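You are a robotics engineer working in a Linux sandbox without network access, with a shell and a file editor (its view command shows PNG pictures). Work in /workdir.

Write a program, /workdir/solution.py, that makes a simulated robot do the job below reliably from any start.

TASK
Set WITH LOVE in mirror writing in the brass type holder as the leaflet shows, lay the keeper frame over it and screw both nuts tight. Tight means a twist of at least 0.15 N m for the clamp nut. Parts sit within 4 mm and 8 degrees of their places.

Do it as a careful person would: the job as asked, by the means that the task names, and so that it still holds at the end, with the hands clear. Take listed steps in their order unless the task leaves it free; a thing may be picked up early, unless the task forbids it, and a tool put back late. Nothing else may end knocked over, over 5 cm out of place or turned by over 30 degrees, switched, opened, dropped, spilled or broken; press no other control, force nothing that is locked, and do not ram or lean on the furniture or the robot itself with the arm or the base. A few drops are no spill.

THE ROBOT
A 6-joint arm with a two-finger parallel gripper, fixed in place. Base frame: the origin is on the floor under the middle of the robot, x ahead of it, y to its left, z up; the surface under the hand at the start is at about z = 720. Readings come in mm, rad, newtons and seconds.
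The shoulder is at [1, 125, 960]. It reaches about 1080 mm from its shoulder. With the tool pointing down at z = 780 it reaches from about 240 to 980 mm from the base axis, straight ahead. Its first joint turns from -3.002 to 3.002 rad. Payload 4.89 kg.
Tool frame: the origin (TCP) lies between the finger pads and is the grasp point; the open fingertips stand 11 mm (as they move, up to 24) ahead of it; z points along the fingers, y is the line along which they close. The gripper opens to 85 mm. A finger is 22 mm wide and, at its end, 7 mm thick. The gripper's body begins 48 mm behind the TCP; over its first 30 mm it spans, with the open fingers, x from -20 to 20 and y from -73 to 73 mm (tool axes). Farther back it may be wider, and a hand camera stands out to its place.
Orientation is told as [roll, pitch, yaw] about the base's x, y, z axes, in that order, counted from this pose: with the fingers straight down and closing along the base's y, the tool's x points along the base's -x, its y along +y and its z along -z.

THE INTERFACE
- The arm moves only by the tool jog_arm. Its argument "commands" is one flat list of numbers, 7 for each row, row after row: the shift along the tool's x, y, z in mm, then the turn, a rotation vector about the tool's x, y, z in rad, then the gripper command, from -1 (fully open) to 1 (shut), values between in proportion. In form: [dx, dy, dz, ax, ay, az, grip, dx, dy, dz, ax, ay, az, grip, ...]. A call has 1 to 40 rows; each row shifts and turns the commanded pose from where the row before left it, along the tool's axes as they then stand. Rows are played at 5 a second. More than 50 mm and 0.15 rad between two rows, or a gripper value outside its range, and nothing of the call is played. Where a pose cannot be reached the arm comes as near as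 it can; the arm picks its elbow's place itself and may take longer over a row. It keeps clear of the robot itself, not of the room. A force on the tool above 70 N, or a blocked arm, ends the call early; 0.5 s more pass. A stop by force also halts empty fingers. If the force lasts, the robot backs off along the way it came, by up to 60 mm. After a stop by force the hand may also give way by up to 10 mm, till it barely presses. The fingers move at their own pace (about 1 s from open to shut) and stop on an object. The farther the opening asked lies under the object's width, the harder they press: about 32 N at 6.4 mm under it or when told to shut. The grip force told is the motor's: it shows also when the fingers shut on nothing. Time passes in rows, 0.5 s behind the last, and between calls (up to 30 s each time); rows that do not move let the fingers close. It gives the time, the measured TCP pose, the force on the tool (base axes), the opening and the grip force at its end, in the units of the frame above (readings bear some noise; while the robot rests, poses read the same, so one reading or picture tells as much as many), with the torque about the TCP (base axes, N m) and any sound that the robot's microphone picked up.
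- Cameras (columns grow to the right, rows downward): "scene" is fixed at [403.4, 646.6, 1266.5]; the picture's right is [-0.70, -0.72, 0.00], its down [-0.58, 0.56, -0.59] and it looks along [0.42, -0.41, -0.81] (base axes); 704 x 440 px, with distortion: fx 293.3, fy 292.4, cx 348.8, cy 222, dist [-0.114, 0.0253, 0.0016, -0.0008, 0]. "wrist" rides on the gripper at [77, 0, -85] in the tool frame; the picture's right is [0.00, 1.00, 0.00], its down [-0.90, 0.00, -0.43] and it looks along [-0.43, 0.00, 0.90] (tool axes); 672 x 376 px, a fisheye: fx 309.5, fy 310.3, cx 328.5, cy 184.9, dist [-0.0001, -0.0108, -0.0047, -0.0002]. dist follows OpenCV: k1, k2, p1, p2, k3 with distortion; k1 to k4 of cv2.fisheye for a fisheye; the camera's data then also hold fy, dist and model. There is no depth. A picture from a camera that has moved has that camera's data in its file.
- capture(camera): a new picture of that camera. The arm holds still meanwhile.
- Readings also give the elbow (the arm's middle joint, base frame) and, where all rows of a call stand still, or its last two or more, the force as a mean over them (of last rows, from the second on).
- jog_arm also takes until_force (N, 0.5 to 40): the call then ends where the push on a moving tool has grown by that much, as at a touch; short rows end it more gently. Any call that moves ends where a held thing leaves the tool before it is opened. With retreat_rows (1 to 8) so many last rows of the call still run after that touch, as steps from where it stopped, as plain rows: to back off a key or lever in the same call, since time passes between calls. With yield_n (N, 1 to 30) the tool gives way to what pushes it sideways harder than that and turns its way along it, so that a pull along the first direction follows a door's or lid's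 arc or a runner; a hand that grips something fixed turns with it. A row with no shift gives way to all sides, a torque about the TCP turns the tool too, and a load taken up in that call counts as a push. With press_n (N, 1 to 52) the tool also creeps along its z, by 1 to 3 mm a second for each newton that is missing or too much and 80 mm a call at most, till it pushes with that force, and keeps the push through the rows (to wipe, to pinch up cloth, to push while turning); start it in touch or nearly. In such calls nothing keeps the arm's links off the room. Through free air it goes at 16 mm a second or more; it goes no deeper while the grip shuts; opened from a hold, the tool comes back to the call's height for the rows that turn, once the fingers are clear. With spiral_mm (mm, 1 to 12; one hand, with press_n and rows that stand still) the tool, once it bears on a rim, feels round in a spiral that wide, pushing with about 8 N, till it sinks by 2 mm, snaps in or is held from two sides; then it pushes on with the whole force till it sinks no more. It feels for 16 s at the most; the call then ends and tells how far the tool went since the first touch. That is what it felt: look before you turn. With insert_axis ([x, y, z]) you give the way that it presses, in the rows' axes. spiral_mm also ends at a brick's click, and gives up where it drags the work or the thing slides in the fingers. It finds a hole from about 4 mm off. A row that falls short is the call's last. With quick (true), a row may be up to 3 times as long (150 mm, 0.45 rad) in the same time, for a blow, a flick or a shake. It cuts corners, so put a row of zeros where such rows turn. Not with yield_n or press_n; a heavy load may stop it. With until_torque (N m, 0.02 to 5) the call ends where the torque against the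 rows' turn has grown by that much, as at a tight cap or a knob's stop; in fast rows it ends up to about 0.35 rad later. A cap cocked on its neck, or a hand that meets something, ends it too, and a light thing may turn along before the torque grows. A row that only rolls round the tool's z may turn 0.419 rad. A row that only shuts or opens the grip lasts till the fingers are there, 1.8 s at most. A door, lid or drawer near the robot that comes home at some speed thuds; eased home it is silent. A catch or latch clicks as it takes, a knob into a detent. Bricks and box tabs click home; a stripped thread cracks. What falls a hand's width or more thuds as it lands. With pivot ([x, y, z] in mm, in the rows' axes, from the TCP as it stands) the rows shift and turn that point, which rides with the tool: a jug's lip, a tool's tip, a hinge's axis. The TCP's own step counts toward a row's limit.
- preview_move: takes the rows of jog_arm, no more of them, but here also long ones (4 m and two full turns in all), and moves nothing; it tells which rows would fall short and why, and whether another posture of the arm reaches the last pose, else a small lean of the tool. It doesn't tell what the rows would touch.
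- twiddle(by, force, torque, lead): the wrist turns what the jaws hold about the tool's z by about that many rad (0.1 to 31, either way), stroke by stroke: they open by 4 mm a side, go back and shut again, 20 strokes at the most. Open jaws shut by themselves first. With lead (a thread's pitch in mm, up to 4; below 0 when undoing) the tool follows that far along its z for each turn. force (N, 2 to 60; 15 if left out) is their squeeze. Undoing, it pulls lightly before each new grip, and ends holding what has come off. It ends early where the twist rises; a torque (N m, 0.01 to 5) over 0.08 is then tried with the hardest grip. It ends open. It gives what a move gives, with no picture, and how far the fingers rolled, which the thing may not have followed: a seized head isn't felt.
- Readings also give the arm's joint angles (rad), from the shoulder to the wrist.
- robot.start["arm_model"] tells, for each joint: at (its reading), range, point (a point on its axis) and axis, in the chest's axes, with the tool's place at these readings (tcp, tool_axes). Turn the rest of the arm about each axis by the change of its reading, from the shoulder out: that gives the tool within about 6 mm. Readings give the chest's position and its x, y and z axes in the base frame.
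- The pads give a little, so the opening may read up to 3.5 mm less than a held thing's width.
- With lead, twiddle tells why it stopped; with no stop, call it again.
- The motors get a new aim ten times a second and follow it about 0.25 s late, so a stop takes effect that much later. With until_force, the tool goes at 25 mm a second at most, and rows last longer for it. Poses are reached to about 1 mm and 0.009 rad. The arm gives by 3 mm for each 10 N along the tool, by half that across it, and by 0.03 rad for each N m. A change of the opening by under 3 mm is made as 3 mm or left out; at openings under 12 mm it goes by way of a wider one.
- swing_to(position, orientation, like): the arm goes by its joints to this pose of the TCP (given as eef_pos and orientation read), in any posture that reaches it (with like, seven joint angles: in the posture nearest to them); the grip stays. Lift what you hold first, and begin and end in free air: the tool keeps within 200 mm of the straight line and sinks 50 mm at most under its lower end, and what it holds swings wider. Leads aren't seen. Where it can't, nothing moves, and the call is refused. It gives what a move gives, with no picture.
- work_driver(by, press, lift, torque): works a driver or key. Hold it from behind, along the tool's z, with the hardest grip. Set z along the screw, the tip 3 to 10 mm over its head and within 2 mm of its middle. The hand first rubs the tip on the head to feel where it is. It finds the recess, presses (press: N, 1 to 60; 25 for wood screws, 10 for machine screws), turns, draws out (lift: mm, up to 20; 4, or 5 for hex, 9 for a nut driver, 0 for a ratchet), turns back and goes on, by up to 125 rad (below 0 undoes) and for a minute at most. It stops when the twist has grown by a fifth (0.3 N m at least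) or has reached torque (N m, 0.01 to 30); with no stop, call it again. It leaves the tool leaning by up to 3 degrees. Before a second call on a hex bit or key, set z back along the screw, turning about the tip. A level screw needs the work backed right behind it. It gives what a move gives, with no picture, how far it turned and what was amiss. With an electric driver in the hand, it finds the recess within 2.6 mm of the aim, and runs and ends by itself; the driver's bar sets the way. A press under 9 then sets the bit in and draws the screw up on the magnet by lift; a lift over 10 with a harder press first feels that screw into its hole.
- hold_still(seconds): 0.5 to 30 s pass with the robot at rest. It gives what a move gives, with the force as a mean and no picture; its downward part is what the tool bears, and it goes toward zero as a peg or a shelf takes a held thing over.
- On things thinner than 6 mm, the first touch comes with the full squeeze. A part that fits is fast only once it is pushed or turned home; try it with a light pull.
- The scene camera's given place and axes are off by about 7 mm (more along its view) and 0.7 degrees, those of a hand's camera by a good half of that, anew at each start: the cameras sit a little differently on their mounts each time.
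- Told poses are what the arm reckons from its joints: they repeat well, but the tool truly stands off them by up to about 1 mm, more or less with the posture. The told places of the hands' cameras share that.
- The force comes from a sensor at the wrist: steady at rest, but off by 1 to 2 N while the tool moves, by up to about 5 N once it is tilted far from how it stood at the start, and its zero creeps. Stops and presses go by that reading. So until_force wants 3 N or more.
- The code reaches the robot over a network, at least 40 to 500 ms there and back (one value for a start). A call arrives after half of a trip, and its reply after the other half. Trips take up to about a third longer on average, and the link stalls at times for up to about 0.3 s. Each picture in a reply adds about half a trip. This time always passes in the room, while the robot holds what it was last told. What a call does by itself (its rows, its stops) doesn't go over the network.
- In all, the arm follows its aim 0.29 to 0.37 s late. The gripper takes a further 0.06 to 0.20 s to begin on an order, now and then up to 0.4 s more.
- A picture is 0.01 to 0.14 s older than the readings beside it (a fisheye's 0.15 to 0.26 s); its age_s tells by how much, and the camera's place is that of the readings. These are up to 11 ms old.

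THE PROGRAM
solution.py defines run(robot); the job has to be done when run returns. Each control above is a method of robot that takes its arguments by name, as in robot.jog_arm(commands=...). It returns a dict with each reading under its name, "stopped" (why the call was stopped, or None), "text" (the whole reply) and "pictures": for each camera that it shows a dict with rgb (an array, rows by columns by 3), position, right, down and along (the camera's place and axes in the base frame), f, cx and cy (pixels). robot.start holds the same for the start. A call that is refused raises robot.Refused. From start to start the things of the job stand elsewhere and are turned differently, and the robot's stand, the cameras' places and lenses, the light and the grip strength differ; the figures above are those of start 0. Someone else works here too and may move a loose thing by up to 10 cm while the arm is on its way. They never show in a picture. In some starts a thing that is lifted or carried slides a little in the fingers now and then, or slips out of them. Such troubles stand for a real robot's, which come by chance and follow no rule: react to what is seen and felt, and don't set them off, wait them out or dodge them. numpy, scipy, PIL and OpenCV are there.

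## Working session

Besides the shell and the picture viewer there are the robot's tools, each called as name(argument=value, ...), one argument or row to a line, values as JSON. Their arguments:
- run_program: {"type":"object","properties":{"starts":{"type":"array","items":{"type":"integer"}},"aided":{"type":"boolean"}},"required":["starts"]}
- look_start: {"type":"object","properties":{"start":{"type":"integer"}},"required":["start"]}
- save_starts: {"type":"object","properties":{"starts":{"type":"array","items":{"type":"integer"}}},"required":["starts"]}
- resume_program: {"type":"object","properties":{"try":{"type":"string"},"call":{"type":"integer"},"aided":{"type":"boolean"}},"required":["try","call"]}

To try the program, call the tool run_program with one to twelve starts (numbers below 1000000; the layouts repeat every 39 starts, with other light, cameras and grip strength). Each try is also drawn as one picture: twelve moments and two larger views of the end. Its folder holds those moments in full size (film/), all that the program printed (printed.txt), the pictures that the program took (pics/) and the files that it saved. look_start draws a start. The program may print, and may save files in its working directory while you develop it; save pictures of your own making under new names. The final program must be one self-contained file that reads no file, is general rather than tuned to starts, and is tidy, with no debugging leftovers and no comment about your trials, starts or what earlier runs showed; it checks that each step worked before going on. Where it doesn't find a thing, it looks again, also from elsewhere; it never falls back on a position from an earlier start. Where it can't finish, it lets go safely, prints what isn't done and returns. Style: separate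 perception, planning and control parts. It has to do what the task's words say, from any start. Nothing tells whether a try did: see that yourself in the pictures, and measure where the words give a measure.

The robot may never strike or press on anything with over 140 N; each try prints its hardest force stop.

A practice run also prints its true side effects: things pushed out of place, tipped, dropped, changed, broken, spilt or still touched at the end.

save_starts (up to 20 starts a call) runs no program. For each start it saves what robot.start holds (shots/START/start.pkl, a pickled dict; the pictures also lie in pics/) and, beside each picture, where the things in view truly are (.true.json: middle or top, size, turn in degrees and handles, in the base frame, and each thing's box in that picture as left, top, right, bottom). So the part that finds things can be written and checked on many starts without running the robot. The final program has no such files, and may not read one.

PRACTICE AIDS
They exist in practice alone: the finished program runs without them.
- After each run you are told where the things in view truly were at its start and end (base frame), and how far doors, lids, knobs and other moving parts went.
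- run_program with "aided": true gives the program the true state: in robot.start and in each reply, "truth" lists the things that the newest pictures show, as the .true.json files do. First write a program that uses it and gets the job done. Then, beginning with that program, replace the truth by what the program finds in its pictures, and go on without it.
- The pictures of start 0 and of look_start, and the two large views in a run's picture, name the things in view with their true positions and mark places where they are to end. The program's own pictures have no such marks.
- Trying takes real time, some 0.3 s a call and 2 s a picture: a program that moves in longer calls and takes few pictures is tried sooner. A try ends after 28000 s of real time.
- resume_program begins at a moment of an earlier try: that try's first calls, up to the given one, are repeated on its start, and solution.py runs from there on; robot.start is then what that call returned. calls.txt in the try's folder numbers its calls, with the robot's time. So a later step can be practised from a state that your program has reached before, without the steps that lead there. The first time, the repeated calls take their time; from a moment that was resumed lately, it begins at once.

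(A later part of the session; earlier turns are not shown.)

```bash
cd /workdir; cat src/g_job.py
```

```text
# ======================================================================================
# The job
# ======================================================================================

@dataclass
class Load:
    """The part in the hand; held is its pose in the tool's frame, origin the pose that it was taken from."""
    kind: str
    grasp: Grasp
    held: np.ndarray
    origin: np.ndarray


class Job:
    TRIES = 8
    LEAD_IN = 24.0
    SWING = 0.52                            # to either side; any farther and the fingers would meet the type
    NUT_OPENING = 26.0
    TIGHT_ENOUGH, TIGHT_AIM = 0.19, 0.29    # N m

    def __init__(self, robot):
        self.robot, self.arm = robot, Arm(robot)
        self.bench, self.load, self.dropped = Bench(self.arm), None, False

    def steps(self):
        """Each step with the number of tries that it is given."""
        return [("measure the holder", self.measure_holder, 4),
                ("look over the bench", self.take_stock, 4),
                ("set the line of type", self.set_line, 24),
                ("lay the keeper frame on", self.lay_keeper, 8),
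                ("screw the first nut tight", lambda: self.screw_nut(1), 8),
                ("screw the second nut tight", lambda: self.screw_nut(-1), 8),
                ("see that the spare letters are in place", self.tidy_up, 4)]

    def run(self):
        steps = self.steps()
        while steps and self.attempt(*steps[0]):
            steps.pop(0)
        self.withdraw()
        print("Not done: " + "; ".join(step[0] for step in steps) if steps else "Done.")

    def attempt(self, name, step, tries):
        for _ in range(tries):
            try:
                step()
                return True
            except Trouble as trouble:
                print(f"Could not yet {name}: {trouble}.")
                self.let_go()
        return False

    def planner(self, leave_out=None):
        return Planner(self.arm.kinematics, self.bench.holder, self.bench.obstacles(leave_out))

    def settle(self, tool):
        self.arm.settle(tool, self.bench.holder[:3, :3])

    # ---- getting to know the bench

    def measure_holder(self):
        arm, bench = self.arm, self.bench
        bench.find_holder(self.robot.start)
        arm.clear_height = bench.holder[2, 3] + CLEAR_HEIGHT
        views = bench.gauge_holder()
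        probe = bench.holder @ turn(Z, np.pi / 2) @ FINGERS_DOWN @ shift(z=-tip_ahead(0))
        arm.open_to(0)
        arm.travel(shift(z=22) @ probe)
        felt = arm.feel(shift(z=-POCKET_DEPTH - 20) @ probe, 4, pace=1)
        height = arm.pose[2, 3] - tip_ahead(0) + POCKET_DEPTH
        arm.move(raised(arm.aim, arm.clear_height))
        arm.open_to(FULL_OPENING)
        if not felt:
            raise Trouble("the floor of the holder's pocket is not where it seems")
        bench.pin_height(views, height)

    def take_stock(self):
        self.bench.find_keeper()
        self.bench.survey(self.bench.row(-90) + [self.bench.point(x, 50) for x in (190, -190)])

    # ---- taking and letting go

    def take(self, kind, pose, grasp):
        arm, tool = self.arm, pose @ grasp.tool
        out = way_out(tool)
        arm.open_to(grasp.opening)
        arm.travel(shift(*self.LEAD_IN * out) @ tool)
        self.settle(arm.aim)
        if arm.feel(tool, 5, pace=3):
            if np.linalg.norm(arm.aim[:3, 3] - tool[:3, 3]) > 2.5:
                arm.move(shift(*self.LEAD_IN * out) @ tool, pace=10)
                raise Trouble("the fingers met something on their way down")
            arm.move(shift(*0.8 * out) @ arm.aim)
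        amiss = apply(inverse(arm.pose), tool[:3, 3]) * (X + Z)      # along y the closing pads centre the part
        self.load = Load(kind, grasp, shift(*amiss) @ inverse(grasp.tool), pose)
        arm.open_to(0)
        if not arm.holds(grasp.span):
            self.release()
            raise Trouble(f"the fingers did not close on the {name_of(kind)}")
        arm.move(shift(z=self.LEAD_IN) @ arm.aim, pace=8)
        self.check_load()

    def check_load(self):
        if not self.arm.holds(self.load.grasp.span):
            raise Trouble(f"the {name_of(self.load.kind)} left the fingers")

    def measure_load(self):
        """Looks how the part sits in the hand, since it may have slid."""
        self.check_load()
        held, support = fit_held(self.bench.picture(), self.load.kind, self.load.held)
        if support > 0.4:
            self.load.held = held

    def release(self, opening=None):
        arm, load = self.arm, self.load
        arm.open_to(opening or load.grasp.opening)
        self.load = None
        arm.move(shift(*self.LEAD_IN * way_out(arm.aim)) @ arm.aim, pace=8)

    def put_down(self, place):
        arm, kind, tool = self.arm, self.load.kind, place @ inverse(self.load.held)
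        arm.travel(shift(z=14) @ tool)
        self.check_load()
        arm.feel(shift(z=-4) @ tool, 4, pace=1.5)
        self.release()
        self.bench.expect(kind, place)

    def lower_onto(self, seat, hover, slack, offsets):
        """Lets the load down till it is within some slack of its seat. From a rim it is lifted and tried beside."""
        arm = self.arm
        for x, y in [(0, 0), *offsets]:
            self.measure_load()
            tool = seat @ shift(x, y) @ inverse(self.load.held)
            self.settle(shift(z=hover) @ tool)
            arm.feel(shift(z=-5) @ tool, 5 if self.load.kind == NUT else 7, pace=1.8)
            self.check_load()
            if arm.pose[2, 3] < tool[2, 3] + slack:
                return
            arm.move(raised(arm.aim, tool[2, 3] + hover + 3), pace=8)
        raise Trouble(f"the {name_of(self.load.kind)} does not go down into its place")

    def carry(self, pose):
        self.arm.travel(pose @ inverse(self.load.held))

    def push_clear(self, first, last):
        arm = self.arm
        arm.open_to(0)
        arm.travel(shift(z=self.LEAD_IN) @ first)
        if not arm.feel(first, 5, pace=3):
            arm.feel(last, 8, pace=4)
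        arm.move(shift(z=self.LEAD_IN) @ arm.aim, pace=8)
        arm.move(raised(arm.aim, arm.clear_height))

    def fetch(self, kind, near):
        """Takes a slug or nut upright into the hand. One that lies is stood up, one hemmed in pushed clear."""
        for _ in range(6):
            self.arm.open_to(FULL_OPENING)
            thing = self.bench.find(kind, near)
            reading, planner = thing.reading, self.planner(thing)
            if reading.face_up and (chosen := planner.for_setting(kind, reading.pose)):
                self.take(kind, *chosen)
                self.bench.things.remove(thing)
                return
            if plan := planner.for_turning(reading.kind, reading.pose):
                self.take(reading.kind, *plan[:2])
                self.bench.things.remove(thing)
                self.put_down(plan[2])
            elif stroke := planner.for_pushing(reading.kind, reading.pose):
                self.push_clear(*stroke)
                self.bench.things.remove(thing)
                self.bench.expect(reading.kind, shift(*0.85 * (stroke[1] - stroke[0])[:3, 3]) @ reading.pose)
            else:
                raise Trouble(f"there is no room to take the {name_of(kind)}")
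        raise Trouble(f"the {name_of(kind)} does not come to stand upright")

    def lift_off(self, tool):
        """Pinches whatever lies at a place, and sets it down on the board to be looked at there."""
        arm, spot = self.arm, self.planner().open_spot(tool[:3, 3])
        arm.open_to(STRAY_OPENING)
        arm.travel(shift(z=35) @ tool)
        self.settle(arm.aim)
        if arm.feel(tool, 5, pace=3):
            arm.move(shift(z=1.2) @ arm.aim)
        arm.open_to(0)
        if arm.opening > 4:
            arm.move(raised(arm.aim, arm.clear_height + 15), pace=8)
            landing = make_pose(tool[:3, :3], spot + (tip_ahead(12) + 1) * Z)
            arm.move(raised(landing, arm.aim[2, 3]), shift(z=38) @ landing, pace=25)
            arm.feel(landing, 4)
            self.bench.things.append(Thing(spot + 7 * Z))
        arm.open_to(arm.opening + 10)
        arm.move(raised(arm.aim, arm.clear_height), pace=8)
        arm.open_to(FULL_OPENING)

    def clear_holder(self):
        """Takes off the holder what has fallen on it. Returns whether there was anything."""
        for count, yaw in enumerate((0, 90, 45, 180)):
            spot = self.bench.stray()
            tool = None if spot is None else self.planner().for_stray(spot, yaw)
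            if tool is None:
                return count > 0 or spot is not None
            self.lift_off(tool)
        return True

    def let_go(self):
        """After a mishap: puts down what is in the hand and brings the open hand up clear."""
        arm, load = self.arm, self.load
        try:
            if load and arm.holds(load.grasp.span):
                arm.move(raised(arm.aim, arm.clear_height), pace=10)
                place = None if load.kind == KEEPER else self.planner().free_place(
                    load.kind, np.eye(4), load.grasp, arm.pose[:3, 3])
                self.put_down(load.origin if place is None else place)
            elif load:
                self.dropped = True
                self.bench.last_seen[load.kind] = np.append(arm.pose[:2, 3], self.bench.point(0, 0)[2])
            self.load = None
            if arm.squeezes:
                arm.open_to(arm.opening + 5)
            arm.move(raised(arm.aim, arm.clear_height), pace=10)
            arm.open_to(FULL_OPENING)
        except Trouble as trouble:
            print(f"While making safe: {trouble}.")

    def withdraw(self):
        self.let_go()
        try:
            self.arm.travel(self.arm.kinematics.upright_near(raised(self.arm.aim, self.arm.clear_height + 100)))
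        except Trouble as trouble:
            print(f"While withdrawing: {trouble}.")

    # ---- the slugs

    def set_line(self):
        bench = self.bench
        while len(bench.line) < len(LINE):
            if self.clear_holder() and bench.line:
                self.check_line()
            self.fetch(LINE[len(bench.line)], self.arm.pose[:3, 3])
            self.insert_slug()
            self.check_line()

    def check_line(self):
        if not self.bench.last_is_seated():
            raise Trouble(f"the {name_of(self.bench.line.pop()[0])} does not stand in its place")

    def insert_slug(self):
        """Lowers the slug into the pocket beside the line's end, and slides it up to that."""
        arm, bench, kind = self.arm, self.bench, self.load.kind
        end = POCKET_HALF[0] - sum(WIDTH[other] for other, _ in bench.line)
        home = shift(end - WIDTH[kind] / 2, 0, -POCKET_DEPTH)
        room = end + POCKET_HALF[0] - WIDTH[kind]
        seat = bench.holder @ shift(-min(2.5, room / 2)) @ home
        farther = [(-gap, 0) for gap in (4, 9) if gap + 3.5 < room]
        self.carry(seat @ shift(0, -62, 38))
        self.lower_onto(seat, 26, POCKET_DEPTH / 2,
                        [(0, 0), (0, 1.2), (0, -1.2), (-1.2, 0), (1.2, 0), *farther, (0, 2.4), (0, -2.4)])
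        arm.move(shift(z=1.2) @ arm.aim)
        gap = (inverse(arm.aim @ self.load.held) @ bench.holder @ home)[0, 3]
        if not arm.feel(shift(*(gap + 5) * bench.holder[:3, 0]) @ arm.aim, 4, pace=1) and bench.line:
            raise Trouble(f"the {name_of(bench.line.pop()[0])} is missing from the line")
        self.release(27)
        bench.line.append((kind, home))
        arm.travel(raised(arm.aim, arm.clear_height))
        arm.open_to(FULL_OPENING)

    # ---- the keeper

    def lay_keeper(self):
        """Takes the keeper across its width; from where that cannot be done, it is first moved by one bar."""
        arm, bench = self.arm, self.bench
        for _ in range(5):
            arm.open_to(FULL_OPENING)
            pose, planner = bench.find_keeper(), self.planner(KEEPER)
            if bench.keeper_is_on():
                return
            if chosen := planner.for_setting(KEEPER, pose):
                self.take(KEEPER, *chosen)
                self.carry(bench.holder @ shift(z=30))
                self.lower_onto(bench.holder, STUD_HEIGHT + 4, 8, search_pattern(1.15, 2))
                self.release(54)
                bench.expect(KEEPER, bench.holder)
                arm.move(raised(arm.aim, arm.clear_height))
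            elif plan := planner.for_moving(KEEPER, [pose], np.eye(4), bar_grasps()):
                self.take(KEEPER, *plan[:2])
                self.put_down(plan[2])
            else:
                raise Trouble("there is no room to take it")
        raise Trouble("it does not lie flat on the holder")

    # ---- the nuts

    def screw_nut(self, side):
        self.arm.open_to(FULL_OPENING)
        height = self.bench.nut_height(side)
        if height is None:
            self.start_nut(side)
            height = self.bench.nut_height(side)
        if height is None:
            raise Trouble("the nut is not on its stud")
        torque = self.tighten_nut(side, height)
        self.leave_nut()
        height = self.bench.nut_height(side)
        if height is None or height > KEEPER_THICKNESS + 1.8:
            raise Trouble("the nut is not down on the keeper frame")
        if torque < self.TIGHT_ENOUGH:
            raise Trouble("the nut turns without coming tight")

    def start_nut(self, side):
        """Fetches a nut and lets it down on a stud as far as the thread."""
        seat = self.bench.holder @ shift(side * STUD_X, 0, STUD_HEIGHT - PLAIN_TIP) @ turn(Z, np.pi)
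        self.clear_holder()
        self.fetch(NUT, seat[:3, 3])
        self.carry(shift(z=18) @ seat)
        self.lower_onto(seat, PLAIN_TIP + 4, PLAIN_TIP / 2, search_pattern(1.15, 2))
        self.load = None
        self.leave_nut()

    def leave_nut(self):
        self.arm.open_to(self.NUT_OPENING)
        self.arm.move(raised(self.arm.aim, self.arm.clear_height), pace=10)
        self.arm.open_to(FULL_OPENING)

    def nut_grip(self, side, height):
        """The tool's pose where a stroke begins, on a nut that stands at that height over the holder."""
        tips = max(height, KEEPER_THICKNESS) + HUB_HEIGHT + 2
        return (self.bench.holder @ shift(side * STUD_X, 0, tips + tip_ahead(2 * NUT_RADIUS))
                @ FINGERS_DOWN @ turn(Z, -self.SWING))

    def regrip_nut(self, side, height):
        arm = self.arm
        arm.open_to(self.NUT_OPENING)
        arm.settle(self.nut_grip(side, height), self.bench.holder[:3, :3], slack=1.6)
        arm.open_to(0)
        if not arm.holds(2 * NUT_RADIUS):
            raise Trouble("the fingers did not close on the nut")

    def tighten_nut(self, side, height):
        """Turns a nut down stroke by stroke. Returns the torque that it took in the end."""
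        arm, descent = self.arm, THREAD_PITCH * self.SWING / np.pi
        arm.open_to(self.NUT_OPENING + 2)
        arm.travel(shift(z=14) @ self.nut_grip(side, height))
        self.settle(arm.aim)
        if arm.feel(self.nut_grip(side, height), 6):
            raise Trouble("the fingers do not get down round the nut")
        twists = []
        for level in np.arange(min(height, STUD_HEIGHT - PLAIN_TIP), KEEPER_THICKNESS - 3, -descent):
            self.regrip_nut(side, level)
            if arm.roll(2 * self.SWING, until_torque=0.12):
                self.regrip_nut(side, level)
                twists.append(self.final_twist())
                if twists[-1] > self.TIGHT_AIM or sum(twist > self.TIGHT_ENOUGH for twist in twists) >= 3:
                    break
        return max(twists, default=0.0)

    def final_twist(self):
        """Turns the nut on in small steps till the torque is ample or the pads slide. Returns its peak."""
        arm, peak = self.arm, 0.0
        arm.tare()
        for _ in range(round(2 * self.SWING / 0.07)):
            before = arm.moment[2]
            arm.roll(0.07)
            peak = max(peak, (before + arm.moment[2]) / 2)
            if peak > self.TIGHT_AIM:
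                break
        return peak

    # ---- the spare letters

    def tidy_up(self):
        """If a part has fallen, puts back any spare letter that it knocked out of its place."""
        for kind, home in self.bench.spares.items() if self.dropped else ():
            homes = self.planner().like_poses(kind, home)

            def nearest_home(pose):
                return min(homes, key=lambda place: np.linalg.norm(rotation_between(place, pose)))

            for _ in range(3):
                self.arm.open_to(FULL_OPENING)
                pose = self.bench.find(kind, home[:3, 3]).reading.pose
                if (apart(pose[:3, 3], home[:3, 3]) < 30
                        and np.linalg.norm(rotation_between(nearest_home(pose), pose)) < 18 * DEG):
                    break
                self.fetch(kind, home[:3, 3])
                self.put_down(nearest_home(self.load.origin))
            else:
                raise Trouble(f"the {name_of(kind)} does not stay in its place")


def run(robot):
    Job(robot).run()
```

```bash
cd /workdir; cat src/c_vision.py src/d_find.py
```

```text
# ======================================================================================
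# Perception: pictures and the fitting of shapes to them
# ======================================================================================

def soft_step(value, width):
    return 0.5 + 0.5 * np.tanh(value / width)


def yellowness(rgb):
    """How far green exceeds blue; where green is burnt out, the true excess is greater than it shows."""
    return np.log((rgb[..., 1] + 8) / (rgb[..., 2] + 8)) * (1 + soft_step(rgb[..., 1] - 246, 5))


def lightness(rgb):
    return np.log((rgb[..., 0] + rgb[..., 1]) / 2 + 8)


class View:
    """A picture with its camera. The mount is the camera's true pose in the frame of its told pose."""

    def __init__(self, picture, mount=None, opening=None):
        self.lens = {key: value for key, value in picture.items() if key != "rgb"}
        self.rgb = np.asarray(picture["rgb"], np.float32)
        axes = np.column_stack([picture["right"], picture["down"], picture["along"]])
        self.told = make_pose(Rotation.from_matrix(axes).as_matrix(), picture["position"])
        self.tool = self.told @ inverse(CAMERA_ON_TOOL)
        self.fingers = [] if opening is None else [box.placed(self.tool) for box in finger_boxes(opening)]
        self.remount(np.eye(4) if mount is None else mount)

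    def remount(self, mount):
        self.camera = self.told @ mount
        self.eye = self.camera[:3, 3]

    def project(self, points, camera=None):
        local = apply(inverse(self.camera if camera is None else camera), points)
        k = self.lens["dist"]
        if self.lens["model"] == "fisheye":
            radius = np.hypot(local[..., 0], local[..., 1]) + 1e-9
            angle = np.arctan2(radius, local[..., 2])
            flat = local[..., :2] * (angle * np.polyval([*k[3::-1], 1], angle ** 2) / radius)[..., None]
            flat[angle > 1.05] = 9.0
        else:
            flat = local[..., :2] / np.maximum(local[..., 2:], 1e-3)
            flat = flat * np.polyval([k[4], k[1], k[0], 1], np.minimum((flat ** 2).sum(-1), 4))[..., None]
        return flat * [self.lens["f"], self.lens["fy"]] + [self.lens["cx"], self.lens["cy"]]

    def shows(self, points, blockers=(), margin=1.0):
        """Which points are in the picture, and behind neither the fingers nor the blockers."""
        pixels = self.project(points)
        inside = ((pixels > 2) & (pixels < np.array(self.rgb.shape[1::-1]) - 3)).all(-1)
        return inside & in_sight(points, self.eye, [box.grown(margin) for box in self.fingers] + list(blockers))

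    def shows_round(self, point, radius, blockers=()):
        return bool(self.shows(point + radius * np.array([X, -X, Y, -Y, 0 * Z]), blockers).all())

    def slant(self, point):
        return np.arctan2(apart(point, self.eye), self.eye[2] - point[2])

    def colours(self, pixels):
        pixels = np.clip(pixels, -1e4, 1e4).astype(np.float32)
        return cv2.remap(self.rgb, pixels[..., 0], pixels[..., 1], cv2.INTER_LINEAR,
                         borderMode=cv2.BORDER_REPLICATE)

    def onto_level(self, points, height):
        """Where the sight lines through the points meet a level plane."""
        rays = points - self.eye
        return self.eye + rays * ((height - self.eye[2]) / rays[..., 2])[..., None]

    def find_edges(self, points, directions, reach):
        """Seeks a step in colour across each edge point. Returns pixels, normals and strengths."""
        pixels = self.project(points)
        along = unit(self.project(points + 0.2 * directions) - pixels)
        across = along[:, ::-1] * [-1, 1]
        offsets = np.arange(-reach - 2, reach + 2.01, 0.25)
        line = pixels[:, None] + offsets[:, None] * across[:, None]
        rgb = sum(self.colours(line + k * along[:, None]) for k in (-1, 0, 1)) / 3
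        profile = np.dstack([rgb, 110 * yellowness(rgb)])
        slope = 4 * np.linalg.norm(ndimage.gaussian_filter1d(profile, 1.6, axis=1, order=1), axis=2)
        peaks = (slope == ndimage.maximum_filter1d(slope, 3, axis=1)) & (np.abs(offsets) <= reach)
        worth = peaks * np.sqrt(slope) * np.exp(-(offsets / reach) ** 2)
        rows, best = np.arange(len(points)), np.clip(worth.argmax(1), 1, len(offsets) - 2)
        before, top, after = (slope[rows, best + k] for k in (-1, 0, 1))
        fine = np.clip(0.5 * (before - after) / np.minimum(before - 2 * top + after, -1e-6), -1, 1)
        strength = soft_step(top - 6, 3) * (worth.max(1) > 0)
        return pixels + (offsets[best] + 0.25 * fine)[:, None] * across, across, strength


class EdgeMatch:
    """The edges of a shape, each tied to the line in one picture where it was found."""

    def __init__(self, view, shape, pose, reach, blockers=()):
        rows = shape.visible(shape.edges, pose, view.eye)
        rows = rows[view.shows(apply(pose, rows[:, :3]), blockers)]
        self.view, self.points = view, rows[:, :3]
        self.pixels, self.normals, self.strength = np.zeros((0, 2)), np.zeros((0, 2)), np.zeros(0)
        if len(rows):
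            self.pixels, self.normals, self.strength = view.find_edges(
                apply(pose, self.points), rows[:, 3:6] @ pose[:3, :3].T, reach)

    def misses(self, pose, camera=None):
        return ((self.view.project(apply(pose, self.points), camera) - self.pixels) * self.normals).sum(1)


LEVEL = (5, 5, 0.4, 0.004, 0.004, 0.2)       # how far a fit may shift and turn a part that stands level
SLIDING = (5, 5, 5, 0.004, 0.004, 0.004)
LOOSE = (5, 5, 3, 0.15, 0.15, 0.2)


def fit_pose(views, shape, pose, play=LEVEL, reaches=(3, 2, 1.5, 1.2), blockers=(), axes=np.eye(3)):
    """Moves the shape till its edges lie on those of the pictures.

    Returns the pose and the share of the visible edges that were found.
    """
    step, stiffness, support = np.zeros(6), np.diag(1 / np.array(play, float) ** 2), 0.0
    probes = np.diag([0.05] * 3 + [0.001] * 3)
    for reach in reaches:
        matches = [EdgeMatch(view, shape, nudged(pose, step, axes), reach, blockers) for view in views]
        strength = np.concatenate([match.strength for match in matches])
        if len(strength) < 8:
            return pose, 0.0

        def misses(change):
            moved = nudged(pose, change, axes)
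            return np.concatenate([match.misses(moved) for match in matches])

        miss = misses(step)
        slopes = np.column_stack([(misses(step + probe) - miss) / probe.sum() for probe in probes])
        for _ in range(4):
            weight = strength / (1 + (miss / (0.35 * reach)) ** 2)
            change = -np.linalg.solve((slopes.T * weight) @ slopes + stiffness,
                                      slopes.T @ (weight * miss) + stiffness @ step)
            step, miss = step + change, miss + slopes @ change
        support = float(np.mean(strength * (np.abs(miss) < 0.8)))
    return nudged(pose, step, axes), support


class Patch:
    """One picture redrawn on a level plane, as maps of how well each spot suits an edge or a material."""
    BINS = 8
    AREA_WEIGHT = 0.25

    def __init__(self, view, centre, half, holder, blockers=(), step=0.5):
        self.view, self.centre, self.step = view, np.array(centre, float), step
        self.middle = round(half / step)
        axis = np.arange(-self.middle, self.middle + 1) * step
        self.points = self.centre + axis[:, None, None] * X + axis[None, :, None] * Y
        self.rgb = cv2.GaussianBlur(view.colours(view.project(self.points)), (0, 0), 0.7)
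        coarse = view.shows(self.points[::3, ::3], blockers, margin=2.0).astype(np.uint8)
        self.valid = cv2.erode(cv2.resize(coarse, self.rgb.shape[:2]), np.ones((3, 3))) > 0
        self.materials = self._materials(holder)
        edges = self._edges()
        self.sharp = (np.concatenate([edges, self.materials]) * self.valid).astype(np.float32)
        broad = [cv2.GaussianBlur(cv2.dilate(edge, np.ones((3, 3))), (0, 0), 1.0) for edge in edges]
        self.broad = (np.concatenate([broad, self.materials]) * self.valid).astype(np.float32)

    def _ground_tone(self, tones, sample, usual):
        """The slowly changing tone of one kind of ground, with the things on it left out."""
        if sample.sum() * self.step ** 2 < 900:
            return np.broadcast_to(usual, tones.shape)
        tone = np.median(tones[sample], axis=0)
        sample = sample & (tones[..., 0] < tone[0] + 0.25)
        layers = np.dstack([np.clip(tones - tone, -0.5, 0.5), np.ones_like(sample)]) * sample[..., None]
        small = cv2.resize(layers, None, fx=self.step / 4, fy=self.step / 4, interpolation=cv2.INTER_AREA)
        small = np.where(small[..., 2:] > 0.5, small, cv2.GaussianBlur(small, (0, 0), 4))
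        local = cv2.medianBlur((128 + 100 * small / (small[..., 2:] + 1e-4)).astype(np.uint8), 21)
        return tone + (cv2.resize(local, sample.shape)[..., :2] - 128.0) / 100

    def _materials(self, holder):
        """Judges each spot by how much yellower and lighter it is than the board, label or table."""
        level = self.view.onto_level(self.points, holder[2, 3] + BOARD.high[2])
        on_board, on_label = BOARD.placed(holder).under(level), LABEL.placed(holder).under(level)
        tones = np.dstack([yellowness(self.rgb), lightness(self.rgb)])
        sample = on_board & self.valid
        board = np.median(tones[sample], axis=0) if sample.any() else tones.mean((0, 1))
        excess = np.zeros_like(tones)
        for area, usual in ((on_board & ~on_label, (0, 0)), (on_label, (0.25, 0.7)), (~on_board, (0.3, 0.45))):
            usual = np.minimum(board + usual, lightness(np.full(3, 255.0)))
            excess[area] = (tones - self._ground_tone(tones, area & self.valid, usual))[area]
        yellower, lighter = np.moveaxis(excess, -1, 0)
        gleam = soft_step(lighter - np.where(on_board & ~on_label, 0.33, 0.17), 0.06)
        brass = np.maximum(soft_step(yellower - 0.2, 0.06), 0.75 * gleam)
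        black = soft_step(-lighter - 0.45, 0.12) * soft_step(0.2 - yellower, 0.06)
        steel = soft_step(lighter - 0.2, 0.1) * soft_step(0.2 - yellower, 0.06)
        relief = np.tanh((tones[..., 1] - cv2.GaussianBlur(tones[..., 1], (0, 0), 3 / self.step)) / 0.15)
        return np.array([2 * brass - 1, 2 * relief, -1.5 * relief, 2 * black - 1, 2 * steel - 1])

    def _edges(self):
        channels = np.dstack([lightness(self.rgb), 1.5 * yellowness(self.rgb)])
        gx, gy = (cv2.Sobel(channels, -1, *order) / 8 for order in ((0, 1), (1, 0)))
        angles = np.arange(self.BINS) * np.pi / self.BINS
        along = np.array([np.linalg.norm(gx * np.cos(a) + gy * np.sin(a), axis=-1) for a in angles])
        maps = []
        for across, lengthwise in zip(np.roll(along, self.BINS // 2, axis=0), along):
            rise = np.maximum(across - 0.7 * lengthwise - 0.5 * cv2.GaussianBlur(across, (0, 0), 2.5), 0)
            maps.append(1.3 * rise / (rise + 0.03) - 0.3)
        return np.array(maps, np.float32)

    def _template(self, shape, pose):
        """The map, row, column and weight for each visible edge point and spot of the shape."""
        view, axes, height = self.view, pose[:3, :3].T, self.centre[2]
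        edges, skin = (shape.visible(rows, pose, view.eye) for rows in (shape.edges, shape.skin))
        points = apply(pose, edges[:, :3])
        spots = view.onto_level(points, height)
        run = (view.onto_level(points + 0.1 * edges[:, 3:6] @ axes, height) - spots) / 0.1
        bins = np.round(np.arctan2(run[:, 1], run[:, 0]) * self.BINS / np.pi) % self.BINS
        points = apply(pose, skin[:, :3])
        sight = view.eye - points
        facing = np.maximum((skin[:, 3:6] @ axes * sight).sum(1) / sight[:, 2], 0)
        spots = np.vstack([spots, view.onto_level(points, height)])
        cells = np.round((spots - self.centre)[:, :2] / self.step).astype(int) + self.middle
        weights = np.concatenate([edges[:, 6] * np.linalg.norm(run, axis=1),
                                  self.AREA_WEIGHT * skin[:, 6] * facing])
        return np.concatenate([bins, self.BINS + skin[:, 7]]).astype(int), cells, weights.astype(np.float32)

    def votes(self, shape, pose, reach, stride):
        """The shape's score for every level shift of up to reach cells, in steps of stride."""
        maps, cells, weights = self._template(shape, pose)
        keep = (np.abs(cells - self.middle) <= self.middle - reach).all(1)
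        windows = sliding_window_view(self.broad, (2 * reach + 1,) * 2, axis=(1, 2))[..., ::stride, ::stride]
        rows, columns = (cells[keep] - reach).T
        return np.tensordot(weights[keep], windows[maps[keep], rows, columns], 1)

    def score(self, shape, pose):
        """The shape's score at exactly this pose, and the score that a perfect picture would give."""
        maps, cells, weights = self._template(shape, pose)
        keep = (np.abs(cells - self.middle) <= self.middle).all(1)
        rows, columns = cells[keep].T
        return np.array([weights[keep] @ self.sharp[maps[keep], rows, columns],
                         weights[keep] @ self.valid[rows, columns]])


def best_shift(patches, shape, pose, reach, stride=3):
    """Slides the shape over the patches by up to reach mm. Returns the best score and its pose."""
    step = patches[0].step
    cells = stride * round(reach / step / stride)
    votes = sum(patch.votes(shape, pose, cells, stride) for patch in patches)
    best = np.unravel_index(votes.argmax(), votes.shape)
    return float(votes.max()), shift(*(np.array(best) * stride - cells) * step) @ pose



# ======================================================================================
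# Perception: finding the holder and the loose parts
# ======================================================================================

def level_grid(frame, half, step):
    """Points on a frame's x-y plane, as rows along x and columns along y."""
    xs, ys = (np.arange(-size, size + step / 2, step) for size in half)
    return apply(frame, xs[:, None, None] * X + ys[None, :, None] * Y)


def sight_holder(view, centre, half, step):
    """Seeks a yellow bar of the holder's size on a duller ground. Returns its contrast and pose."""
    best = (0.0, None)
    length, width = HOLDER_HALF
    for yaw in np.arange(-90, 90, 1.5 * step) * DEG:
        points = level_grid(level_pose(centre, yaw), (half, half), step)
        yellow = np.where(view.shows(points), yellowness(view.colours(view.project(points))), np.nan)
        bar = cv2.blur(np.nan_to_num(yellow, nan=-0.5), (round(1.7 * width / step), round(0.45 * length / step)))
        strip = cv2.blur(np.nan_to_num(yellow, nan=0.3), (round(14 / step), round(0.45 * length / step)))

        def beside(image, x, y):
            return np.roll(image, (round(x / step), round(y / step)), (0, 1))

        stations = np.linspace(-0.75, 0.75, 4) * length
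        inside = np.array([beside(bar, x, 0) for x in stations])
        around = np.array([beside(strip, x, s * (width + 12)) for x in stations for s in (-1, 1)])
        contrast = (inside.min(0) + inside.mean(0)) / 2 - around.mean(0) - around.std(0)
        if contrast.max() > best[0]:
            spot = points[np.unravel_index(contrast.argmax(), contrast.shape)]
            away = spot @ turn(Z, yaw)[:3, 1] > 0
            best = (float(contrast.max()), level_pose(spot, yaw if away else yaw + np.pi))
    return best


def fit_holder(view, guess, reach):
    """The holder's pose as this one picture shows it, and the share of its edges that were found."""
    patch = Patch(view, guess[:3, 3], 160, guess, step=1.0)
    tries = [best_shift([patch], holder_shape(), shift(z=z) @ guess @ turn(Z, yaw * DEG), reach, 2)
             for z in (-12, -8, -4, 0, 4, 8, 12) for yaw in (-4, -2, 0, 2, 4)]
    fits = [fit_pose([view], holder_shape(), start, (5, 5, 5, 0.01, 0.01, 0.1), (4, 3, 2, 1.5, 1.2))
            for _, start in sorted(tries, key=lambda found: -found[0])[:6]]
    return max(fits, key=lambda fit: fit[1])


def calibrate(views, poses, height):
    """Finds the camera's mount and the holder's pose that explain several pictures together.

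    The poses are the holder's as each picture shows it. Its height has to be given, since pictures
    from an upright hand cannot tell that from the height of the camera on its mount.
    """
    guess = level_pose([*np.mean([pose[:2, 3] for pose in poses], axis=0), height], heading(poses[0][:3, 0]))
    play = np.array([8, 8, 12, 0.01, 0.01, 0.01, 50, 50, 0.01, 0.002, 0.002, 0.5])

    def unpack(values):
        return nudged(np.eye(4), values[:6], np.eye(3)), nudged(guess, values[6:], np.eye(3))

    values = np.zeros(12)
    for _ in range(3):
        matches = [EdgeMatch(view, holder_shape(), pose, 1.5) for view, pose in zip(views, poses)]

        def misses(trial):
            mount, holder = unpack(trial)
            return np.concatenate([match.strength * match.misses(holder, match.view.told @ mount)
                                   for match in matches] + [trial / play])

        values = least_squares(misses, values, loss="soft_l1", f_scale=0.4, x_scale=play).x
        mount, holder = unpack(values)
        for view in views:
            view.remount(mount)
        poses = [holder] * len(views)
    return mount, level_pose(holder[:3, 3], heading(holder[:3, 0]))


def small_things(view, holder, blockers, reach=230):
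    """The middles of the blobs of a slug's or nut's size that one picture shows round its own middle."""
    centre = view.onto_level(view.eye + view.camera[:3, 2], holder[2, 3] - 6)
    patch = Patch(view, centre, reach, holder, blockers, step=1.5)
    marked = ((np.maximum(patch.materials[BRASS], patch.materials[BLACK]) > 0.2) & patch.valid).astype(np.uint8)
    marked = cv2.morphologyEx(cv2.morphologyEx(marked, cv2.MORPH_CLOSE, np.ones((3, 3))), cv2.MORPH_OPEN, np.ones((4, 4)))
    count, labels = cv2.connectedComponents(marked)
    spots = []
    for index in range(1, count):
        points = patch.points[labels == index]
        if 70 < len(points) * patch.step ** 2 and np.ptp(points, axis=0).max() < 58:
            spots.append(points.mean(0))
    return [spot for spot in spots if view.shows_round(spot, 20)]



def lying_postures(kind):
    """How a part can lie on a level ground: on either side, on its front or back, or last on its face."""
    if kind == NUT:
        return [turn(Y, np.pi / 2), turn(Y, -np.pi / 2), turn(Y, np.pi)]
    flank = np.pi / 2 + np.arctan2(FOOT_HALF - BODY_HALF, body_height(kind) - CHAMFER - FOOT_HEIGHT)
    return [turn(Y, np.pi / 2), turn(Y, -np.pi / 2), turn(X, flank), turn(X, -flank), turn(X, np.pi)]


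def yaws(count):
    return [turn(Z, 2 * np.pi * i / count) for i in range(count)]


def grounds_near(spot, holder):
    """The heights of the board or the table, or of both near the board's edge."""
    board, top = BOARD.placed(holder), holder[2, 3] - HOLDER_HEIGHT
    return [top] * bool(board.grown(12).under(spot)) + [top - BOARD_THICKNESS] * (not board.grown(-12).under(spot))


def leans_near(spot, holder):
    """The turns of a slug whose sole rests half on the board's edge and half on the table."""
    local = apply(inverse(holder), spot)
    edges = [(BOARD.low, 0, -1), (BOARD.high, 0, 1), (BOARD.low, 1, -1), (BOARD.high, 1, 1)]
    return [turn(np.cross(Z, side * holder[:3, axis]), angle * DEG) for corner, axis, side in edges
            if abs(local[axis] - corner[axis] - 8 * side) < 16 for angle in (23, 31)]


@dataclass
class Reading:
    """What some pictures say that a thing is, and how it lies."""
    kind: str
    pose: np.ndarray
    score: float
    quality: float      # the score as a share of what a perfect picture would give
    support: float      # the share of the edges that were found
    lead: float = 1.0   # by what share the score beats that of any other letter or posture

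    @property
    def middle(self):
        return shape_of(self.kind).middle(self.pose)

    @property
    def face_up(self):
        return tilt_of(self.pose) < 50 * DEG

    @property
    def sure(self):
        return self.face_up and self.quality > 0.42 and self.lead > 0.1

    def differs_from(self, other):
        along, upward = (self.pose[:3, axis] @ other.pose[:3, axis] for axis in (0, 2))
        along = 1 if self.kind == NUT else abs(along) if self.kind in SYMMETRIC else along
        return self.kind != other.kind or min(along, upward) < 0.8


def best_reading(readings):
    best = max(readings, key=lambda reading: reading.score)
    rival = max([reading.score for reading in readings if reading.differs_from(best)], default=0.0)
    best.lead = 1 - rival / max(best.score, 1.0)
    return best


class Examiner:
    """Tests guesses about the thing at one spot against the pictures that show it."""

    def __init__(self, views, spot, holder, blockers):
        self.views, self.spot, self.holder, self.blockers = views, spot, holder, blockers
        self.patches = [Patch(view, spot, 50, holder, blockers) for view in views]
        self.grounds = grounds_near(spot, holder)

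    def judge(self, kind, pose, play):
        pose, support = fit_pose(self.views, shape_of(kind), pose, play, blockers=self.blockers)
        score, full = sum(patch.score(shape_of(kind), pose) for patch in self.patches)
        return Reading(kind, pose, score, score / max(full, 1.0), support)

    def sift(self, guesses, play, keep):
        """Each guess is a kind, a turn and the height that it rests on. Returns the better ones, fitted."""
        tries = []
        for kind, axes, ground in guesses:
            shape = shape_of(kind)
            start = shape.resting(shift(*self.spot - shape.middle(axes)) @ axes, ground)
            tries.append((*best_shift(self.patches, shape, start, 10), kind))
        tries.sort(key=lambda found: -found[0])
        return [self.judge(kind, pose, play) for _, pose, kind in tries[:keep]]

    def upright(self, letters):
        slugs = [(kind, yaw, ground) for kind in letters for yaw in yaws(36) for ground in self.grounds]
        nuts = [(NUT, posture, ground + rise) for ground in self.grounds
                for posture, rise in ((np.eye(4), 0), (np.eye(4), 6), (np.eye(4), 12), (turn(Y, np.pi), 0))]
        return self.sift(slugs, LEVEL, 12) + self.sift(nuts, SLIDING, 4)

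    def tipped(self, letters):
        lying = [(kind, yaw @ posture, ground) for kind in [*letters, NUT] for posture in lying_postures(kind)
                 for yaw in yaws(30) for ground in self.grounds]
        leaning = [(kind, lean @ yaw, self.holder[2, 3] + TABLE.high[2]) for kind in letters
                   for yaw in yaws(30) for lean in leans_near(self.spot, self.holder)]
        return self.sift(lying, LEVEL, 24) + self.sift(leaning, LOOSE, 12)


def fit_held(view, kind, expected):
    """How a part sits between the pads, as its pose in the tool's frame, and the share of its edges found.

    One picture cannot tell which way a small part slid, so it is taken to have slid along the fingers.
    """
    play = (3, 0.3, 3, 0.004, 0.05, 0.004) if kind == KEEPER else (0.1, 0.3, 3, 0.004, 0.004, 0.004)
    fits = []
    for z in np.arange(-6, 12, 1.5):
        pose, support = fit_pose([view], shape_of(kind), view.tool @ shift(z=z) @ expected, play,
                                 axes=view.tool[:3, :3])
        pose = inverse(view.tool) @ pose
        fits.append((support - 0.008 * np.linalg.norm(pose[:3, 3] - expected[:3, 3]), pose, support))
    return max(fits, key=lambda fit: fit[0])[1:]


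def fit_seated(view, kind, expected, blockers):
    """Reads a letter near its place in the holder. One that stands too high shows as shifted sideways."""
    shape = slug_shape(kind)
    patch = Patch(view, apply(expected, TYPE_HEIGHT * Z), 40, expected @ shift(z=POCKET_DEPTH), blockers)
    start = best_shift([patch], shape, expected, 7, 1)[1]
    pose, support = fit_pose([view], shape, start, (1.5, 1.5, 0.01, 0.004, 0.004, 0.05), (1.5, 1.2), blockers)
    score, full = patch.score(shape, pose)
    return Reading(kind, pose, score, score / max(full, 1.0), support)


def sight_keeper(view, centre, holder, blockers):
    """The best place for the keeper within a hand's length of a spot."""
    patch = Patch(view, centre, 250, holder, blockers, step=1.5)
    starts = [level_pose(centre, heading(holder[:3, 0]) + yaw * DEG) for yaw in range(-88, 90, 4)]
    return max((best_shift([patch], keeper_shape(), start, 130, 2) for start in starts), key=lambda fit: fit[0])[1]


def fit_keeper(views, guess, holder, blockers):
    """The keeper's pose from pictures taken from two sides, or None. It is sought level first, then tilted."""
    patches = [Patch(view, guess[:3, 3], 130, holder, blockers, step=0.75) for view in views]
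    flat = level_pose([*guess[:2, 3], holder[2, 3]], heading(guess[:3, 0]))
    level = [shift(z=z) @ flat @ turn(Z, yaw * DEG) for z in range(-23, 20, 5) for yaw in (-3, -1.5, 0, 1.5, 3)]
    tilted = [shift(z=z) @ flat @ turn(Z, yaw * DEG) @ turn(Y, pitch * DEG) @ turn(X, roll * DEG)
              for z in range(-8, 24, 7) for yaw in (-3, 0, 3) for pitch in (-9, -4, 0, 4, 9)
              for roll in range(-45, 46, 15)]
    for starts, tilt in ((level, 0.01), (tilted, 0.1)):
        tries = sorted((best_shift(patches, keeper_shape(), start, 12, 2) for start in starts), key=lambda t: -t[0])
        fits = [(*fit_pose(views, keeper_shape(glare), start, (5, 5, 5, tilt, tilt, 0.1), (4, 3, 2, 1.5, 1.2),
                           blockers), glare) for _, start in tries[:6] for glare in (0.1, 0.45, 0.8)]
        pose, support, _ = max(fits, key=lambda fit: fit[1] - 0.1 * fit[2])
        if support > 0.72:
            ground = grounds_near(pose[:3, 3], holder)[0]
            if pose[2, 3] < ground:
                pose[:3, 3] = np.mean([view.onto_level(pose[:3, 3], ground) for view in views], axis=0)
            return pose
    return None


def changed_area(old, new):
    """Where two redrawn pictures differ by more than exposure and a small shift explain."""
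    old, new = (np.log(cv2.GaussianBlur(rgb, (0, 0), 1.0) + 20) for rgb in (old, new))
    new -= np.median(new - old, axis=(0, 1))
    near = np.ones((5, 5))
    excess = np.maximum.reduce([new - cv2.dilate(old, near), cv2.erode(old, near) - new,
                                old - cv2.dilate(new, near), cv2.erode(new, near) - old])
    marked = cv2.morphologyEx((excess.max(-1) > 0.07).astype(np.uint8), cv2.MORPH_OPEN, np.ones((2, 2)))
    return cv2.morphologyEx(marked, cv2.MORPH_CLOSE, np.ones((11, 11)))


def newcomers(before, after, holder, solids):
    """The middles of the lumps round the holder by which pictures differ from earlier ones taken alike."""
    half, pixel, cell = np.array([170, 90]), 0.7, 2.0
    plane = level_grid(holder, half, pixel)
    cells = np.stack([level_grid(holder @ shift(z=z), (130, 56), cell) for z in np.arange(-10, 40, cell)])
    filled = ~np.any([box.holds(cells) for box in solids], axis=0)
    for pair in zip(before, after):
        changed = changed_area(*(view.colours(view.project(plane)) for view in pair))
        spots = (apply(inverse(holder), pair[1].onto_level(cells, holder[2, 3]))[..., :2] + half) / pixel
        filled &= ndimage.map_coordinates(changed, np.moveaxis(spots, -1, 0), order=0) > 0
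    labels, count = ndimage.label(ndimage.binary_opening(filled, np.ones((2, 2, 2))))
    lumps = sorted((cells[labels == index + 1] for index in range(count)), key=len, reverse=True)
    return [lump.mean(0) for lump in lumps if len(lump) * cell ** 3 > 600]
```

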